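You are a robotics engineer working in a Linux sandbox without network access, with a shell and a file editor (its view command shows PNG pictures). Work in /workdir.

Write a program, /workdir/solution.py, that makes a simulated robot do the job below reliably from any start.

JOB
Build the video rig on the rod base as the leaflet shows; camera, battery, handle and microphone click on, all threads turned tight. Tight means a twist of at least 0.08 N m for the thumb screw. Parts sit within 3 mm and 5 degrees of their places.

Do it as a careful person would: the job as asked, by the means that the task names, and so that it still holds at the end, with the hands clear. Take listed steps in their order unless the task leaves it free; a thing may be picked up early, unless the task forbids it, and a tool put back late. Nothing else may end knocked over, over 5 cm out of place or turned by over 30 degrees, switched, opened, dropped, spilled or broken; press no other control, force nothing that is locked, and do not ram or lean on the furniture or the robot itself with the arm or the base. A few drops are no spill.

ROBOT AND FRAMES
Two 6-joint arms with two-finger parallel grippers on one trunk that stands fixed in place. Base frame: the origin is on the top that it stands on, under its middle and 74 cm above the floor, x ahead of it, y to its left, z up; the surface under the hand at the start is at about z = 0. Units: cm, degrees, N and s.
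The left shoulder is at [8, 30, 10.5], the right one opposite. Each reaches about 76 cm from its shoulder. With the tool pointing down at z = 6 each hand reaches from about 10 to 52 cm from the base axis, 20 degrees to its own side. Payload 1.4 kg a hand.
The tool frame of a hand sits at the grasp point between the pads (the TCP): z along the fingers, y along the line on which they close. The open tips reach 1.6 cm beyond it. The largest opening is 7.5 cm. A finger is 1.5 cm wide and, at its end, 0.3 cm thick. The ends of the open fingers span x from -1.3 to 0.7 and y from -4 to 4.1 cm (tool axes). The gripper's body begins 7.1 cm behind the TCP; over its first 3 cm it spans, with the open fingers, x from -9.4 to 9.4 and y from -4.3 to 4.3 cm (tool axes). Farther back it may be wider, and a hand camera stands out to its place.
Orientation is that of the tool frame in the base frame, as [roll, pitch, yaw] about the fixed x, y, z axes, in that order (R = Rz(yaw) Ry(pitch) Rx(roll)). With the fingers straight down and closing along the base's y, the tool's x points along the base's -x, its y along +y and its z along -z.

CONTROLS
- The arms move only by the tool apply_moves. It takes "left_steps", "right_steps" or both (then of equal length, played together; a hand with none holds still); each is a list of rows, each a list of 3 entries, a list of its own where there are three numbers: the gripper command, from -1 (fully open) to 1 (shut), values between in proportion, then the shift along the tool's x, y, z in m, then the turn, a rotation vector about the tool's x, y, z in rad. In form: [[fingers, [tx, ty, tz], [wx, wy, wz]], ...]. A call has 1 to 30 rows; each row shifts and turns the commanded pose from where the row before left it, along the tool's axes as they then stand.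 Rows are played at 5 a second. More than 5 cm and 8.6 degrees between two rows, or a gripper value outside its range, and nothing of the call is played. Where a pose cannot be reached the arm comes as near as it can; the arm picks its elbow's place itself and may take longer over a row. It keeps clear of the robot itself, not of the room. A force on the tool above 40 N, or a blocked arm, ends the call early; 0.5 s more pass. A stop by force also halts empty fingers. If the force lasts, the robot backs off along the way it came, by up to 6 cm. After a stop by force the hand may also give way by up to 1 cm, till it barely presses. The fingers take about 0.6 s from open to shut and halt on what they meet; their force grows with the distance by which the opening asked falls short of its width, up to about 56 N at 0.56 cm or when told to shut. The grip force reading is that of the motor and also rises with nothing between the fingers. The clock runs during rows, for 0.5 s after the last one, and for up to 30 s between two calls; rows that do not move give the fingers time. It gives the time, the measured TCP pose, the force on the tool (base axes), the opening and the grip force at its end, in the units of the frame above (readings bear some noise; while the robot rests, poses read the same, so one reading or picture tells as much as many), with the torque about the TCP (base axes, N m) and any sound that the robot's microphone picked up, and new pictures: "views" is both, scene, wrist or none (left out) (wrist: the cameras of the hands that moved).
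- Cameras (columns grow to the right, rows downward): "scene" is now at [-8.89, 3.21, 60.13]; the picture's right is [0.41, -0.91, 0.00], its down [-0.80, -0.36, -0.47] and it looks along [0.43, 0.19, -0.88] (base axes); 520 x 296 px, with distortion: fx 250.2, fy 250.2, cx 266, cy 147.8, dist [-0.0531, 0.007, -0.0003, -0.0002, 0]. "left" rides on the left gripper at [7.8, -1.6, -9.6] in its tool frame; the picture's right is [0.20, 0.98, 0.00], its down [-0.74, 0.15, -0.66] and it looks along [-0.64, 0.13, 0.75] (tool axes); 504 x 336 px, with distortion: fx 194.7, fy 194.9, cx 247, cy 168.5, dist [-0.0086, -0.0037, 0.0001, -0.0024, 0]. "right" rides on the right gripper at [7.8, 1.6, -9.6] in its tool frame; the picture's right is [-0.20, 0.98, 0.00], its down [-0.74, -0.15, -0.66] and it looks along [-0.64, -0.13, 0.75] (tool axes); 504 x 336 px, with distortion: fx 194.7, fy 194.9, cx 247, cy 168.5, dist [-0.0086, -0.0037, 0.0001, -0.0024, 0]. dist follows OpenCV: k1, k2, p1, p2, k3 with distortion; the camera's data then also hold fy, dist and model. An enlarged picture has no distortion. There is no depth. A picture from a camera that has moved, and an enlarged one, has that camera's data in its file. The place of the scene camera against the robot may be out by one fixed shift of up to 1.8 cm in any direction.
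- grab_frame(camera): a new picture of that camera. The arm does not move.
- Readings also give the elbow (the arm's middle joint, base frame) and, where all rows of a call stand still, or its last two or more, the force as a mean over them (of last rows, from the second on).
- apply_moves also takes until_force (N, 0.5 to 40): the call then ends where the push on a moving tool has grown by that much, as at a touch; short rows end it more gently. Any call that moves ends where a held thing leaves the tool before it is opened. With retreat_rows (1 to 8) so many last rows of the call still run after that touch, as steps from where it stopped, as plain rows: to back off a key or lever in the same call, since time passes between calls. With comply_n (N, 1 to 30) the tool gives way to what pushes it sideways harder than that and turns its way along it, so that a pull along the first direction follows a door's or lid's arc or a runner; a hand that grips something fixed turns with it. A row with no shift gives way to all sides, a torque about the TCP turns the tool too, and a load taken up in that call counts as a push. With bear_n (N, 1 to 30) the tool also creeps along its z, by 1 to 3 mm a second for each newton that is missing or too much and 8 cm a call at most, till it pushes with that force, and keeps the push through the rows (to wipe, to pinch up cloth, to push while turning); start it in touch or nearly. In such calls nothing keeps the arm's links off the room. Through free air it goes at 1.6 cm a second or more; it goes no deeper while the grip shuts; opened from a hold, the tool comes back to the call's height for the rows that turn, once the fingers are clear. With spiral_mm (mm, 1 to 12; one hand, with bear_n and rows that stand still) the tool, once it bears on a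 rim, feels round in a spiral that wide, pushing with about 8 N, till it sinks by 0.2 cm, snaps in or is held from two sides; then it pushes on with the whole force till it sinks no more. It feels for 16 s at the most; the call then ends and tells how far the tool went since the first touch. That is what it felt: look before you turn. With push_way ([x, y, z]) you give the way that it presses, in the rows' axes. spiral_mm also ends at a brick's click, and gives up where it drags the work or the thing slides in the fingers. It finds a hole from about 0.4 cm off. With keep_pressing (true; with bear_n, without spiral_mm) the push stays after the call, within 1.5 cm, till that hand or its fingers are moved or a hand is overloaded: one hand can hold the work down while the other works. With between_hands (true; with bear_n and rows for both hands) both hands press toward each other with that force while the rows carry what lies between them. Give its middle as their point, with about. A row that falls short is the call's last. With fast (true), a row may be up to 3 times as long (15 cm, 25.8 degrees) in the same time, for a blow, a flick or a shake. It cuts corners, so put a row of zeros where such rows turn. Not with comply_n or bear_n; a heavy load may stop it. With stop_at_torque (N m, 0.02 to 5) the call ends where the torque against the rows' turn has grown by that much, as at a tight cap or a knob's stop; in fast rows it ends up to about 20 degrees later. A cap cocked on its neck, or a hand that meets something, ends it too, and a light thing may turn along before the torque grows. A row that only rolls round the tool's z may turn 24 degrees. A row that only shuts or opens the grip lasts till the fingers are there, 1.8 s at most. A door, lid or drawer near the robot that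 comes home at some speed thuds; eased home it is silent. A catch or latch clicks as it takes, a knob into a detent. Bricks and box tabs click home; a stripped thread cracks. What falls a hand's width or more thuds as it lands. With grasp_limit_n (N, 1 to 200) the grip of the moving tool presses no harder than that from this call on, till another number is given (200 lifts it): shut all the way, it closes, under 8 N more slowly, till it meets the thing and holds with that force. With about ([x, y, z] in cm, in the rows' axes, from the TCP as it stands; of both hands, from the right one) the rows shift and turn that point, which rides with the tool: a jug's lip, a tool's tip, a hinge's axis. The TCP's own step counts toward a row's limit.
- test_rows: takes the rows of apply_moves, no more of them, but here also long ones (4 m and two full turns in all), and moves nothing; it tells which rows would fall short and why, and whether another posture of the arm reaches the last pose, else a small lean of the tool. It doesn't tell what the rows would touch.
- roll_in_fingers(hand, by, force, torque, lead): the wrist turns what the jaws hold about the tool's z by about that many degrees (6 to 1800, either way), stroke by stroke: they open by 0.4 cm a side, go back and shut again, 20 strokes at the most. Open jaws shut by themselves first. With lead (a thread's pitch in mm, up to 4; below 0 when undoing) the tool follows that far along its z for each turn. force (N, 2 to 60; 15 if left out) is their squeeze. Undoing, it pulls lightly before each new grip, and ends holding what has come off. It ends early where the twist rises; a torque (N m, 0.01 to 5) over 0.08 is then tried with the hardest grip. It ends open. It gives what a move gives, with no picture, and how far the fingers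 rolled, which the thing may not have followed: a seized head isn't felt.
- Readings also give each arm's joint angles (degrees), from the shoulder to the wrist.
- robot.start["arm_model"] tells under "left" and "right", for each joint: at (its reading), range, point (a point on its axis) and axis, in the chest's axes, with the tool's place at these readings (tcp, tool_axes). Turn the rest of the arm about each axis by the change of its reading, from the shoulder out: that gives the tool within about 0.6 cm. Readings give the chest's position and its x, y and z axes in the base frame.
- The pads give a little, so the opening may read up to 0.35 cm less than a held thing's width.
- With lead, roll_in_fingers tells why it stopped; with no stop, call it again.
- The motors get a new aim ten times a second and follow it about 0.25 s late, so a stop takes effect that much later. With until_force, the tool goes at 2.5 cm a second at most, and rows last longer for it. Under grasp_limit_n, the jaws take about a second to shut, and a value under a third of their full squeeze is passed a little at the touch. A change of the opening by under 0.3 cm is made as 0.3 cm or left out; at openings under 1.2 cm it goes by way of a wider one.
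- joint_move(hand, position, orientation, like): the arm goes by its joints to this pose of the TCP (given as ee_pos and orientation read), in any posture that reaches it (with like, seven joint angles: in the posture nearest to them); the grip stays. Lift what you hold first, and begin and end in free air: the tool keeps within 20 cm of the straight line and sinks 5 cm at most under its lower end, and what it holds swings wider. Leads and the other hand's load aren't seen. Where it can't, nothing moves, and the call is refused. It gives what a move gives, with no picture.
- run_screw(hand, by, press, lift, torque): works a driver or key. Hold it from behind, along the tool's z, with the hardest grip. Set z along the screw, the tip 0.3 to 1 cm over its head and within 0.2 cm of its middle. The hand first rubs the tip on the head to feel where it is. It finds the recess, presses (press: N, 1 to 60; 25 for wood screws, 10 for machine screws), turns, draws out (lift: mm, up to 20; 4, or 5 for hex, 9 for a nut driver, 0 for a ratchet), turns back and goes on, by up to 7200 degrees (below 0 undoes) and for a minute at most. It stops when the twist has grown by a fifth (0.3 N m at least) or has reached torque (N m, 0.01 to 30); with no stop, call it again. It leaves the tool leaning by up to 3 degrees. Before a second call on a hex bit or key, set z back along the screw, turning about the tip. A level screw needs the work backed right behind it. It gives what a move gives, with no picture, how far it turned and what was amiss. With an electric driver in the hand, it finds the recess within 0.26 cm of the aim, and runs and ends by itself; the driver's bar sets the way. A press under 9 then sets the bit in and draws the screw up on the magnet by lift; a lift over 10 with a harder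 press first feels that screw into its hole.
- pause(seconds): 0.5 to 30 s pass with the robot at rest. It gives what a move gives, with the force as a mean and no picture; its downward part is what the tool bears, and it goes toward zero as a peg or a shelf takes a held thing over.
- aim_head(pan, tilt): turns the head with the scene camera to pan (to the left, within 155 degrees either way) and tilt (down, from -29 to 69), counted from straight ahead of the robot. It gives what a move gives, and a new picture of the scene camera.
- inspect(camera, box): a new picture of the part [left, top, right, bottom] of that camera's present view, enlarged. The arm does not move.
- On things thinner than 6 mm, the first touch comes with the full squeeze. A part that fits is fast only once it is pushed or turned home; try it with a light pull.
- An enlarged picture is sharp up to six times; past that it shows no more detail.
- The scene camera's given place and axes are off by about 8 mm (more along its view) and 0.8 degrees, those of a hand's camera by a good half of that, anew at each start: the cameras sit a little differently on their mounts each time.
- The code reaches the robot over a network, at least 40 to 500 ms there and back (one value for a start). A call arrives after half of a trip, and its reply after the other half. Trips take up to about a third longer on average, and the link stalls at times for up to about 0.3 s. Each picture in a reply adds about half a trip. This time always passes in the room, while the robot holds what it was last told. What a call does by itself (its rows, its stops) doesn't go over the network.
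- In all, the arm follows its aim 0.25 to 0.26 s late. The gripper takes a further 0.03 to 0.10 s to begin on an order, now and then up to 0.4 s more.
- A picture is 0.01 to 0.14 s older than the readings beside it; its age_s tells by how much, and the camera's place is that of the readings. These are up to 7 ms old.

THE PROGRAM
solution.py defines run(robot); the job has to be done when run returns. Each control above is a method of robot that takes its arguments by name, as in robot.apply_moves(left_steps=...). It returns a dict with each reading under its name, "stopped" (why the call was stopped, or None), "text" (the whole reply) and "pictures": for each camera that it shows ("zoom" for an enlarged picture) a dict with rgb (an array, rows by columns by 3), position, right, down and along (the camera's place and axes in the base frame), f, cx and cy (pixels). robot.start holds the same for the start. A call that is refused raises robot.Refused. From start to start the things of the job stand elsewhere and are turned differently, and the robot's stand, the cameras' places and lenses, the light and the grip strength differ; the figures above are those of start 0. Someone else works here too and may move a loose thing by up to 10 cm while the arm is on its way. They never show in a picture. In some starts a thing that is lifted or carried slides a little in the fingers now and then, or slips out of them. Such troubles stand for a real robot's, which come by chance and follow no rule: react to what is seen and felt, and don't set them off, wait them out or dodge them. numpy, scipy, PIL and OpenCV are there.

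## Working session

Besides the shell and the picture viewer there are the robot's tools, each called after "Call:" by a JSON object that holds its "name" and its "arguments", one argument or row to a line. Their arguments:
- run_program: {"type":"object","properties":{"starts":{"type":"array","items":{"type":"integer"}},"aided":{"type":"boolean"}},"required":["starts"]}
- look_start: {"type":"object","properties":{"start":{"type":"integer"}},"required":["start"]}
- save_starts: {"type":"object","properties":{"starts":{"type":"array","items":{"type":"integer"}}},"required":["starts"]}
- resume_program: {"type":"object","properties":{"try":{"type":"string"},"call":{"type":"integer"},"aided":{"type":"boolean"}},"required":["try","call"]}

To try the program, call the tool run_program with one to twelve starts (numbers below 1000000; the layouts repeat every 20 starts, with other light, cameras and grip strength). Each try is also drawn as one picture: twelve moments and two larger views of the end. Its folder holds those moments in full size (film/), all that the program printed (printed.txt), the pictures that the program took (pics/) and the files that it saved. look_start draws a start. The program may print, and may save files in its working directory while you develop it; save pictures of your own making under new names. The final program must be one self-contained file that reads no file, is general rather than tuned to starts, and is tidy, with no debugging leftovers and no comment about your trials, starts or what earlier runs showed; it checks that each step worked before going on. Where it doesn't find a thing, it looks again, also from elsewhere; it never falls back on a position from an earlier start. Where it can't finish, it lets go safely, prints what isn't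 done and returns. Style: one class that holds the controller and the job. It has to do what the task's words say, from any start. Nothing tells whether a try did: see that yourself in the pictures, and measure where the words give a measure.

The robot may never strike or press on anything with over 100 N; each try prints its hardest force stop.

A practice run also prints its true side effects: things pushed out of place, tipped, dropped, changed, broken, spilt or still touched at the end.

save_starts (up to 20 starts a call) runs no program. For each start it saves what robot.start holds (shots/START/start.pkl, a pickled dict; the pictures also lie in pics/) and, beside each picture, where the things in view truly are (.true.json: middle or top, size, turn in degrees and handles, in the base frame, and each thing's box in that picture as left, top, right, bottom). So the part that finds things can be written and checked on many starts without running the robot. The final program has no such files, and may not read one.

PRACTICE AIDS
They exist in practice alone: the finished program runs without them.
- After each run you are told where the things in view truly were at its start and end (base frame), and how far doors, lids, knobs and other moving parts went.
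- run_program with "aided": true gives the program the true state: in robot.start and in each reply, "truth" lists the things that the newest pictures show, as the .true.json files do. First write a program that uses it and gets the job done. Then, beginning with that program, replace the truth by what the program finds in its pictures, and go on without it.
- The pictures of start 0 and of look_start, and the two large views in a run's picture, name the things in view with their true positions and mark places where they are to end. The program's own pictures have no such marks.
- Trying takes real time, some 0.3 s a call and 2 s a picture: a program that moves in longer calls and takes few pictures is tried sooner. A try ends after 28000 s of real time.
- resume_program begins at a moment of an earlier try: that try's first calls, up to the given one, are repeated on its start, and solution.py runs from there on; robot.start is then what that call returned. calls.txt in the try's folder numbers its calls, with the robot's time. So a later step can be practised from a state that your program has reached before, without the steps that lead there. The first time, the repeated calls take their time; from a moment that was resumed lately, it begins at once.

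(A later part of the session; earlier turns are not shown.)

Call:
{"name": "run_program", "arguments": {
  "starts": [0,1,2,3,4,5,6,7,8,9],
  "aided": true
}}

```text
start 0: the program crashed; ended at 0 s after 1 calls; force stops 0; side effects: none; picture: runs/016_start0/film.png
truly, at the start (base frame, cm): rig rod middle [22.4, 24.1, 1.5], turned 30.0 degrees; rig rod middle [43.2, 45.0, 1.5], turned 75.0 degrees; matte box hood middle [17.1, 50.2, 6.1], turned 13.0 degrees; orange filter slide middle [38.0, 27.8, 5.8], turned -90.0 degrees; green filter slide middle [38.0, 22.2, 5.8], turned -90.0 degrees; thumb screw middle [35.2, 31.6, 1.8], turned 60.0 degrees; thumb screw middle [45.5, 19.2, 1.7], turned 169.0 degrees; box camera middle [12.5, -15.3, 3.1], turned 138.0 degrees; block battery middle [36.7, -24.6, 2.8], turned -144.0 degrees; top handle middle [44.6, -15.3, 2.1], turned -174.0 degrees; rig microphone middle [36.7, -4.6, 2.0], turned 79.0 degrees; white lead middle [37.0, -33.0, 0.3]; green lead middle [37.0, -36.5, 0.3]; yellow lead middle [37.0, -40.0, 0.3]; white plug middle [54.0, -33.0, 0.6], turned -90.0 degrees; green plug middle [54.3, -36.4, 0.6], turned -90.0 degrees
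truly, at the end (base frame, cm): rig rod middle [22.4, 24.1, 1.5], turned 30.0 degrees; rig rod middle [43.2, 45.0, 1.5], turned 75.0 degrees; matte box hood middle [17.1, 50.2, 6.1], turned 13.0 degrees; orange filter slide middle [38.0, 27.8, 5.8], turned -90.0 degrees; green filter slide middle [38.0, 22.2, 5.8], turned -90.0 degrees; thumb screw middle [35.2, 31.6, 1.8], turned 60.0 degrees; thumb screw middle [45.5, 19.2, 1.7], turned 169.0 degrees; box camera middle [12.5, -15.3, 3.1], turned 138.0 degrees; block battery middle [36.7, -24.6, 2.8], turned -144.0 degrees; top handle middle [44.6, -15.3, 2.1], turned -174.0 degrees; rig microphone middle [36.7, -4.6, 2.0], turned 79.0 degrees; white lead middle [37.0, -33.0, 0.3]; green lead middle [37.0, -36.5, 0.3]; yellow lead middle [37.0, -40.0, 0.3]; white plug middle [54.0, -33.0, 0.6], turned -90.0 degrees; green plug middle [54.3, -36.4, 0.6], turned -90.0 degrees
Traceback (most recent call last):
  File "solution.py", line 5, in run
    r=robot.joint_move(hand='left',position=[6,72,32],orientation=[180,35,-90])
Refused: it found no way there; nothing moved

start 1: the program crashed; ended at 0 s after 1 calls; force stops 0; side effects: none; picture: runs/016_start1/film.png
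truly, at the start (base frame, cm): rig rod middle [28.8, 34.5, 1.5], turned 21.0 degrees; rig rod middle [48.0, 36.4, 1.5], turned -78.0 degrees; lens support middle [24.9, 24.2, 2.8], turned 157.0 degrees; matte box hood middle [29.3, 51.0, 6.1], turned 143.0 degrees; orange filter slide middle [43.0, 27.8, 5.8], turned -90.0 degrees; green filter slide middle [43.0, 22.2, 5.8], turned -90.0 degrees; thumb screw middle [50.2, -0.8, 1.8], turned -68.0 degrees; thumb screw middle [50.4, 21.0, 1.8], turned -175.0 degrees; box camera middle [22.2, -15.5, 3.6], turned 165.0 degrees; block battery middle [47.5, -20.7, 2.8], turned -71.0 degrees; top handle middle [37.0, -13.0, 3.8], turned -90.0 degrees; rig microphone middle [41.7, 2.2, 2.0], turned 0.0 degrees; white lead middle [42.0, -33.0, 0.3]; green lead middle [42.0, -36.5, 0.3]; yellow lead middle [42.0, -40.0, 0.3]; video rig work board middle [35.5, 13.5, 1.5], turned -90.0 degrees
truly, at the end (base frame, cm): rig rod middle [28.8, 34.5, 1.5], turned 21.0 degrees; rig rod middle [48.0, 36.4, 1.5], turned -78.0 degrees; lens support middle [24.9, 24.2, 2.8], turned 157.0 degrees; matte box hood middle [29.3, 51.0, 6.1], turned 143.0 degrees; orange filter slide middle [43.0, 27.8, 5.8], turned -90.0 degrees; green filter slide middle [43.0, 22.2, 5.8], turned -90.0 degrees; thumb screw middle [50.2, -0.8, 1.8], turned -68.0 degrees; thumb screw middle [50.4, 21.0, 1.8], turned -175.0 degrees; box camera middle [22.2, -15.5, 3.6], turned 165.0 degrees; block battery middle [47.5, -20.7, 2.8], turned -71.0 degrees; top handle middle [37.0, -13.0, 3.8], turned -90.0 degrees; rig microphone middle [41.7, 2.2, 2.0], turned 0.0 degrees; white lead middle [42.0, -33.0, 0.3]; green lead middle [42.0, -36.5, 0.3];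 yellow lead middle [42.0, -40.0, 0.3]; video rig work board middle [35.5, 13.5, 1.5], turned -90.0 degrees
Traceback (most recent call last):
  File "solution.py", line 5, in run
    r=robot.joint_move(hand='left',position=[6,72,32],orientation=[180,35,-90])
Refused: it found no way there; nothing moved

start 2: the program crashed; ended at 0 s after 1 calls; force stops 0; side effects: none; picture: runs/016_start2/film.png
truly, at the start (base frame, cm): rig rod middle [22.6, 32.5, 1.5], turned -17.0 degrees; rig rod middle [44.7, 42.6, 1.5], turned -47.0 degrees; lens support middle [22.4, 22.6, 2.8], turned -24.0 degrees; matte box hood middle [24.3, 51.6, 6.1], turned -47.0 degrees; orange filter slide middle [43.0, 27.8, 5.8], turned -90.0 degrees; green filter slide middle [43.0, 22.2, 5.8], turned -90.0 degrees; thumb screw middle [50.7, 4.2, 1.8], turned -70.0 degrees; thumb screw middle [36.9, 25.9, 1.8], turned -1.0 degrees; box camera middle [22.3, -21.2, 3.6], turned -54.0 degrees; block battery middle [52.1, -15.6, 2.6], turned 0.0 degrees; top handle middle [43.4, -19.0, 2.1], turned -39.0 degrees; rig microphone middle [49.0, -6.0, 2.2], turned 6.0 degrees; white lead middle [42.0, -33.0, 0.3]; green lead middle [42.0, -36.5, 0.3]; yellow lead middle [42.0, -40.0, 0.3]; video rig work board middle [35.5, 13.5, 1.5], turned -90.0 degrees
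truly, at the end (base frame, cm): rig rod middle [22.6, 32.5, 1.5], turned -17.0 degrees; rig rod middle [44.7, 42.6, 1.5], turned -47.0 degrees; lens support middle [22.4, 22.6, 2.8], turned -24.0 degrees; matte box hood middle [24.3, 51.6, 6.1], turned -47.0 degrees; orange filter slide middle [43.0, 27.8, 5.8], turned -90.0 degrees; green filter slide middle [43.0, 22.2, 5.8], turned -90.0 degrees; thumb screw middle [50.7, 4.2, 1.8], turned -70.0 degrees; thumb screw middle [36.9, 25.9, 1.8], turned -1.0 degrees; box camera middle [22.3, -21.2, 3.6], turned -54.0 degrees; block battery middle [52.1, -15.6, 2.6], turned 0.0 degrees; top handle middle [43.4, -19.0, 2.1], turned -39.0 degrees; rig microphone middle [49.0, -6.0, 2.2], turned 6.0 degrees; white lead middle [42.0, -33.0, 0.3]; green lead middle [42.0, -36.5, 0.3]; yellow lead middle [42.0, -40.0, 0.3]; video rig work board middle [35.5, 13.5, 1.5], turned -90.0 degrees
Traceback (most recent call last):
  File "solution.py", line 5, in run
    r=robot.joint_move(hand='left',position=[6,72,32],orientation=[180,35,-90])
Refused: it found no way there; nothing moved

start 3: the program crashed; ended at 0 s after 1 calls; force stops 0; side effects: none; picture: runs/016_start3/film.png
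truly, at the start (base frame, cm): rig rod middle [21.8, 20.7, 1.5], turned 101.0 degrees; rig rod middle [47.3, 27.5, 1.5], turned 5.0 degrees; lens support middle [31.9, 8.6, 2.8], turned 10.0 degrees; matte box hood middle [23.4, 38.4, 6.1], turned -102.0 degrees; orange filter slide middle [43.0, 12.8, 5.8], turned -90.0 degrees; green filter slide middle [43.0, 7.2, 5.8], turned -90.0 degrees; thumb screw middle [46.4, 19.4, 1.8], turned -55.0 degrees; thumb screw middle [51.1, -5.5, 1.3], turned -3.0 degrees; box camera middle [21.6, -31.7, 3.6], turned 103.0 degrees; block battery middle [43.8, -32.0, 2.8], turned -136.0 degrees; top handle middle [45.5, -40.9, 2.1], turned -160.0 degrees; rig microphone middle [41.9, -18.4, 2.2], turned 28.0 degrees; blue lead middle [42.0, 46.0, 0.3]; white lead middle [42.0, -48.0, 0.3]; red lead middle [42.0, 50.0, 0.3]; green lead middle [42.0, -51.5, 0.3]
truly, at the end (base frame, cm): rig rod middle [21.8, 20.7, 1.5], turned 101.0 degrees; rig rod middle [47.3, 27.5, 1.5], turned 5.0 degrees; lens support middle [31.9, 8.6, 2.8], turned 10.0 degrees; matte box hood middle [23.4, 38.4, 6.1], turned -102.0 degrees; orange filter slide middle [43.0, 12.8, 5.8], turned -90.0 degrees; green filter slide middle [43.0, 7.2, 5.8], turned -90.0 degrees; thumb screw middle [46.4, 19.4, 1.8], turned -55.0 degrees; thumb screw middle [51.1, -5.5, 1.3], turned -3.0 degrees; box camera middle [21.6, -31.7, 3.6], turned 103.0 degrees; block battery middle [43.8, -32.0, 2.8], turned -136.0 degrees; top handle middle [45.5, -40.9, 2.1], turned -160.0 degrees; rig microphone middle [41.9, -18.4, 2.2], turned 28.0 degrees; blue lead middle [42.0, 46.0, 0.3]; white lead middle [42.0, -48.0, 0.3]; red lead middle [42.0, 50.0, 0.3]; green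 lead middle [42.0, -51.5, 0.3]
Traceback (most recent call last):
  File "solution.py", line 5, in run
    r=robot.joint_move(hand='left',position=[6,72,32],orientation=[180,35,-90])
Refused: it found no way there; nothing moved

start 4: the program crashed; ended at 0 s after 1 calls; force stops 0; side effects: none; picture: runs/016_start4/film.png
truly, at the start (base frame, cm): rig rod middle [30.8, 23.0, 1.5], turned -28.0 degrees; rig rod middle [45.2, 46.9, 1.5], turned -52.0 degrees; lens support middle [32.6, 50.3, 2.8], turned -83.0 degrees; matte box hood middle [29.8, 38.0, 6.1], turned 159.0 degrees; orange filter slide middle [43.0, 22.8, 5.8], turned -90.0 degrees; green filter slide middle [43.0, 17.2, 5.8], turned -90.0 degrees; thumb screw middle [41.5, -3.2, 1.8], turned -156.0 degrees; thumb screw middle [45.6, 27.6, 1.8], turned -127.0 degrees; box camera middle [22.2, -22.0, 3.6], turned 15.0 degrees; block battery middle [46.1, -29.0, 2.8], turned 169.0 degrees; top handle middle [46.7, -13.8, 2.1], turned 172.0 degrees; rig microphone middle [48.2, 4.2, 2.0], turned -97.0 degrees; white lead middle [42.0, -38.0, 0.3]; green lead middle [42.0, -41.5, 0.3]; yellow lead middle [42.0, -45.0, 0.3]; white plug middle [25.0, -38.0, 0.6], turned -90.0 degrees
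truly, at the end (base frame, cm): rig rod middle [30.8, 23.0, 1.5], turned -28.0 degrees; rig rod middle [45.2, 46.9, 1.5], turned -52.0 degrees; lens support middle [32.6, 50.3, 2.8], turned -83.0 degrees; matte box hood middle [29.8, 38.0, 6.1], turned 159.0 degrees; orange filter slide middle [43.0, 22.8, 5.8], turned -90.0 degrees; green filter slide middle [43.0, 17.2, 5.8], turned -90.0 degrees; thumb screw middle [41.5, -3.2, 1.8], turned -156.0 degrees; thumb screw middle [45.6, 27.6, 1.8], turned -127.0 degrees; box camera middle [22.2, -22.0, 3.6], turned 15.0 degrees; block battery middle [46.1, -29.0, 2.8], turned 169.0 degrees; top handle middle [46.7, -13.8, 2.1], turned 172.0 degrees; rig microphone middle [48.2, 4.2, 2.0], turned -97.0 degrees; white lead middle [42.0, -38.0, 0.3]; green lead middle [42.0, -41.5, 0.3]; yellow lead middle [42.0, -45.0, 0.3]; white plug middle [25.0, -38.0, 0.6], turned -90.0 degrees
Traceback (most recent call last):
  File "solution.py", line 5, in run
    r=robot.joint_move(hand='left',position=[6,72,32],orientation=[180,35,-90])
Refused: it found no way there; nothing moved

start 5: the program crashed; ended at 0 s after 1 calls; force stops 0; side effects: none; picture: runs/016_start5/film.png
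truly, at the start (base frame, cm): rig rod middle [22.6, 33.3, 1.5], turned -141.0 degrees; rig rod middle [46.4, 55.6, 1.5], turned -164.0 degrees; lens support middle [24.4, 23.4, 2.8], turned 89.0 degrees; matte box hood middle [22.9, 54.4, 6.1], turned 61.0 degrees; orange filter slide middle [43.0, 32.8, 5.8], turned -90.0 degrees; green filter slide middle [43.0, 27.2, 5.8], turned -90.0 degrees; thumb screw middle [48.0, 20.9, 1.8], turned -170.0 degrees; thumb screw middle [39.3, 8.7, 1.8], turned -90.0 degrees; box camera middle [12.7, -12.1, 2.8], turned 71.0 degrees; block battery middle [43.5, -16.0, 2.8], turned 179.0 degrees; top handle middle [37.0, -8.0, 3.8], turned -90.0 degrees; rig microphone middle [40.0, 15.9, 2.0], turned -108.0 degrees; white lead middle [42.0, -28.0, 0.3]; green lead middle [42.0, -31.5, 0.3]; yellow lead middle [42.0, -35.0, 0.3]; video rig work board middle [35.5, 18.5, 1.5], turned -90.0 degrees
truly, at the end (base frame, cm): rig rod middle [22.6, 33.3, 1.5], turned -141.0 degrees; rig rod middle [46.4, 55.6, 1.5], turned -164.0 degrees; lens support middle [24.4, 23.4, 2.8], turned 89.0 degrees; matte box hood middle [22.9, 54.4, 6.1], turned 61.0 degrees; orange filter slide middle [43.0, 32.8, 5.8], turned -90.0 degrees; green filter slide middle [43.0, 27.2, 5.8], turned -90.0 degrees; thumb screw middle [48.0, 20.9, 1.8], turned -170.0 degrees; thumb screw middle [39.3, 8.7, 1.8], turned -90.0 degrees; box camera middle [12.7, -12.1, 2.8], turned 71.0 degrees; block battery middle [43.5, -16.0, 2.8], turned 179.0 degrees; top handle middle [37.0, -8.0, 3.8], turned -90.0 degrees; rig microphone middle [40.0, 15.9, 2.0], turned -108.0 degrees; white lead middle [42.0, -28.0, 0.3]; green lead middle [42.0, -31.5, 0.3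]; yellow lead middle [42.0, -35.0, 0.3]; video rig work board middle [35.5, 18.5, 1.5], turned -90.0 degrees
Traceback (most recent call last):
  File "solution.py", line 5, in run
    r=robot.joint_move(hand='left',position=[6,72,32],orientation=[180,35,-90])
Refused: it found no way there; nothing moved

start 6: the program crashed; ended at 0 s after 1 calls; force stops 0; side effects: none; picture: runs/016_start6/film.png
truly, at the start (base frame, cm): rig rod middle [23.3, 22.7, 1.5], turned 120.0 degrees; rig rod middle [47.6, 29.7, 1.5], turned -21.0 degrees; lens support middle [23.4, 9.5, 2.8], turned 28.0 degrees; matte box hood middle [22.0, 37.2, 6.1], turned -47.0 degrees; orange filter slide middle [43.0, 12.8, 5.8], turned -90.0 degrees; green filter slide middle [43.0, 7.2, 5.8], turned -90.0 degrees; thumb screw middle [40.0, 3.0, 1.8], turned -103.0 degrees; thumb screw middle [48.2, -22.5, 1.8], turned -135.0 degrees; box camera middle [22.3, -32.9, 3.6], turned -22.0 degrees; block battery middle [46.1, -32.4, 2.8], turned 167.0 degrees; top handle middle [37.2, -26.9, 2.1], turned -119.0 degrees; rig microphone middle [43.4, -15.0, 2.0], turned 14.0 degrees; blue lead middle [42.0, 46.0, 0.3]; white lead middle [42.0, -48.0, 0.3]; red lead middle [42.0, 50.0, 0.3]; blue plug middle [25.0, 46.0, 0.6], turned -90.0 degrees
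truly, at the end (base frame, cm): rig rod middle [23.3, 22.7, 1.5], turned 120.0 degrees; rig rod middle [47.6, 29.7, 1.5], turned -21.0 degrees; lens support middle [23.4, 9.5, 2.8], turned 28.0 degrees; matte box hood middle [22.0, 37.2, 6.1], turned -47.0 degrees; orange filter slide middle [43.0, 12.8, 5.8], turned -90.0 degrees; green filter slide middle [43.0, 7.2, 5.8], turned -90.0 degrees; thumb screw middle [40.0, 3.0, 1.8], turned -103.0 degrees; thumb screw middle [48.2, -22.5, 1.8], turned -135.0 degrees; box camera middle [22.3, -32.9, 3.6], turned -22.0 degrees; block battery middle [46.1, -32.4, 2.8], turned 167.0 degrees; top handle middle [37.2, -26.9, 2.1], turned -119.0 degrees; rig microphone middle [43.4, -15.0, 2.0], turned 14.0 degrees; blue lead middle [42.0, 46.0, 0.3]; white lead middle [42.0, -48.0, 0.3]; red lead middle [42.0, 50.0, 0.3]; blue plug middle [25.0, 46.0, 0.6], turned -90.0 degrees
Traceback (most recent call last):
  File "solution.py", line 5, in run
    r=robot.joint_move(hand='left',position=[6,72,32],orientation=[180,35,-90])
Refused: it found no way there; nothing moved

start 7: the program crashed; ended at 0 s after 1 calls; force stops 0; side effects: none; picture: runs/016_start7/film.png
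truly, at the start (base frame, cm): rig rod middle [23.1, 26.0, 1.5], turned 24.0 degrees; rig rod middle [46.3, 15.4, 1.5], turned -62.0 degrees; lens support middle [28.1, 4.6, 2.8], turned -113.0 degrees; matte box hood middle [22.1, 12.5, 6.1], turned 101.0 degrees; orange filter slide middle [43.0, 2.8, 5.8], turned -90.0 degrees; green filter slide middle [43.0, -2.8, 5.8], turned -90.0 degrees; thumb screw middle [55.5, -1.6, 0.9], turned -178.0 degrees; thumb screw middle [50.1, -14.5, 1.8], turned -100.0 degrees; box camera middle [17.9, -43.2, 3.1], turned 144.0 degrees; block battery middle [44.8, -53.2, 2.8], turned -91.0 degrees; top handle middle [41.0, -41.9, 2.1], turned 38.0 degrees; rig microphone middle [45.3, -32.1, 2.3], turned -23.0 degrees; blue lead middle [42.0, 36.0, 0.3]; red lead middle [42.0, 40.0, 0.3]; rod base middle [30.0, -18.0, 2.8], turned -90.0 degrees; blue plug middle [25.0, 36.0, 0.6], turned -90.0 degrees
truly, at the end (base frame, cm): rig rod middle [23.1, 26.0, 1.5], turned 24.0 degrees; rig rod middle [46.3, 15.4, 1.5], turned -62.0 degrees; lens support middle [28.1, 4.6, 2.8], turned -113.0 degrees; matte box hood middle [22.1, 12.5, 6.1], turned 101.0 degrees; orange filter slide middle [43.0, 2.8, 5.8], turned -90.0 degrees; green filter slide middle [43.0, -2.8, 5.8], turned -90.0 degrees; thumb screw middle [55.5, -1.6, 0.9], turned -178.0 degrees; thumb screw middle [50.1, -14.5, 1.8], turned -100.0 degrees; box camera middle [17.9, -43.2, 3.1], turned 144.0 degrees; block battery middle [44.8, -53.2, 2.8], turned -91.0 degrees; top handle middle [41.0, -41.9, 2.1], turned 38.0 degrees; rig microphone middle [45.3, -32.1, 2.3], turned -23.0 degrees; blue lead middle [42.0, 36.0, 0.3]; red lead middle [42.0, 40.0,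 0.3]; rod base middle [30.0, -18.0, 2.8], turned -90.0 degrees; blue plug middle [25.0, 36.0, 0.6], turned -90.0 degrees
Traceback (most recent call last):
  File "solution.py", line 5, in run
    r=robot.joint_move(hand='left',position=[6,72,32],orientation=[180,35,-90])
Refused: it found no way there; nothing moved

start 8: the program crashed; ended at 0 s after 1 calls; force stops 0; side effects: none; picture: runs/016_start8/film.png
truly, at the start (base frame, cm): rig rod middle [22.1, 21.1, 1.5], turned 149.0 degrees; rig rod middle [44.3, 24.1, 1.5], turned 85.0 degrees; lens support middle [29.7, 9.9, 2.8], turned 105.0 degrees; matte box hood middle [22.4, 35.3, 6.1], turned 68.0 degrees; orange filter slide middle [43.0, 12.8, 5.8], turned -90.0 degrees; green filter slide middle [43.0, 7.2, 5.8], turned -90.0 degrees; thumb screw middle [38.7, -20.9, 1.8], turned -167.0 degrees; thumb screw middle [37.7, 2.1, 1.8], turned -153.0 degrees; box camera middle [22.8, -30.1, 3.6], turned -177.0 degrees; block battery middle [52.2, -26.8, 2.6], turned 0.0 degrees; top handle middle [37.0, -28.0, 3.8], turned -90.0 degrees; rig microphone middle [43.9, -10.4, 2.1], turned 1.0 degrees; blue lead middle [42.0, 46.0, 0.3]; white lead middle [42.0, -48.0, 0.3]; red lead middle [42.0, 50.0, 0.3]; blue plug middle [25.0, 46.0, 0.6], turned -90.0 degrees
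truly, at the end (base frame, cm): rig rod middle [22.1, 21.1, 1.5], turned 149.0 degrees; rig rod middle [44.3, 24.1, 1.5], turned 85.0 degrees; lens support middle [29.7, 9.9, 2.8], turned 105.0 degrees; matte box hood middle [22.4, 35.3, 6.1], turned 68.0 degrees; orange filter slide middle [43.0, 12.8, 5.8], turned -90.0 degrees; green filter slide middle [43.0, 7.2, 5.8], turned -90.0 degrees; thumb screw middle [38.7, -20.9, 1.8], turned -167.0 degrees; thumb screw middle [37.7, 2.1, 1.8], turned -153.0 degrees; box camera middle [22.8, -30.1, 3.6], turned -177.0 degrees; block battery middle [52.2, -26.8, 2.6], turned 0.0 degrees; top handle middle [37.0, -28.0, 3.8], turned -90.0 degrees; rig microphone middle [43.9, -10.4, 2.1], turned 1.0 degrees; blue lead middle [42.0, 46.0, 0.3]; white lead middle [42.0, -48.0, 0.3]; red lead middle [42.0, 50.0, 0.3]; blue plug middle [25.0, 46.0, 0.6], turned -90.0 degrees
Traceback (most recent call last):
  File "solution.py", line 5, in run
    r=robot.joint_move(hand='left',position=[6,72,32],orientation=[180,35,-90])
Refused: it found no way there; nothing moved

start 9: the program crashed; ended at 0 s after 1 calls; force stops 0; side effects: none; picture: runs/016_start9/film.png
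truly, at the start (base frame, cm): rig rod middle [26.7, 8.8, 1.5], turned -118.0 degrees; rig rod middle [47.9, 28.4, 1.5], turned -163.0 degrees; lens support middle [35.4, 29.0, 2.8], turned -128.0 degrees; matte box hood middle [22.9, 32.6, 6.1], turned 61.0 degrees; orange filter slide middle [43.0, 12.8, 5.8], turned -90.0 degrees; green filter slide middle [43.0, 7.2, 5.8], turned -90.0 degrees; thumb screw middle [49.8, -4.6, 1.8], turned 161.0 degrees; thumb screw middle [37.8, 18.3, 1.8], turned -76.0 degrees; box camera middle [20.6, -28.3, 3.6], turned -116.0 degrees; block battery middle [52.3, -27.4, 2.6], turned 0.0 degrees; top handle middle [38.1, -31.4, 2.1], turned -170.0 degrees; rig microphone middle [46.0, -19.1, 3.3], turned -90.0 degrees; blue lead middle [42.0, 46.0, 0.3]; white lead middle [42.0, -48.0, 0.3]; red lead middle [42.0, 50.0, 0.3]; blue plug middle [25.0, 46.0, 0.6], turned -90.0 degrees
truly, at the end (base frame, cm): rig rod middle [26.7, 8.8, 1.5], turned -118.0 degrees; rig rod middle [47.9, 28.4, 1.5], turned -163.0 degrees; lens support middle [35.4, 29.0, 2.8], turned -128.0 degrees; matte box hood middle [22.9, 32.6, 6.1], turned 61.0 degrees; orange filter slide middle [43.0, 12.8, 5.8], turned -90.0 degrees; green filter slide middle [43.0, 7.2, 5.8], turned -90.0 degrees; thumb screw middle [49.8, -4.6, 1.8], turned 161.0 degrees; thumb screw middle [37.8, 18.3, 1.8], turned -76.0 degrees; box camera middle [20.6, -28.3, 3.6], turned -116.0 degrees; block battery middle [52.3, -27.4, 2.6], turned 0.0 degrees; top handle middle [38.1, -31.4, 2.1], turned -170.0 degrees; rig microphone middle [46.0, -19.1, 3.3], turned -90.0 degrees; blue lead middle [42.0, 46.0, 0.3]; white lead middle [42.0, -48.0, 0.3]; red lead middle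 [42.0, 50.0, 0.3]; blue plug middle [25.0, 46.0, 0.6], turned -90.0 degrees
Traceback (most recent call last):
  File "solution.py", line 5, in run
    r=robot.joint_move(hand='left',position=[6,72,32],orientation=[180,35,-90])
Refused: it found no way there; nothing moved
```

```bash
cd /workdir; ls dev runs; cat solution.py; wc -l dev/*.py
```

```text
dev:
__pycache__
geo.py
k2.py
kin.py
lay.py
models.py
mont.py
viz.py

runs:
002_start1
003_start0
004_start0
005_start0
006_start0
007_start1
007_start19
007_start7
007_start9
008_start0
009_start0
010_start0
011_start0
012_start14
013_start10
014_start14
015_start1
015_start9
016_start0
016_start1
016_start2
016_start3
016_start4
016_start5
016_start6
016_start7
016_start8
016_start9
import numpy as np, json, os, time, sys, pickle
sys.path.insert(0,'/workdir/dev')
from k2 import *
def run(robot):
    r=robot.joint_move(hand='left',position=[6,72,32],orientation=[180,35,-90])
    r=robot.joint_move(hand='right',position=[6,-72,32],orientation=[180,35,90])
    r=robot.aim_head(pan=0,tilt=55)
    c=r['pictures']['scene']
    T=r['truth']; log=[]
    b=[t for t in T if 'orange' in t['name']][0]['centre'];b=np.array([b[0]-13,b[1]-20.8,0])
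    def zoom(p,w):
        u,v=proj(c,p);h=w*296/520
        u=np.clip(u,w,519-w);v=np.clip(v,h,295-h)
        return robot.inspect(camera='scene',box=[int(u-w),int(v-h),int(u+w),int(v+h)])['pictures']['zoom']
    tiles=[zoom(b+[5,y,2],90) for y in (-20,6,34)]+[zoom(b+[3,0,3],56)]
    for t in T:
        if any(k in t['name'] for k in ('lead','plug','board','green','base','leaf')): continue
        log.append(dict(t=t,zoom=zoom(t['centre'],44)))
    pickle.dump(dict(b=b,full=c,tiles=tiles,log=log,truth=T),open('log.pkl','wb'))
  338 dev/geo.py
   51 dev/k2.py
   35 dev/kin.py
   13 dev/lay.py
   56 dev/models.py
   14 dev/mont.py
   27 dev/viz.py
  534 total
```

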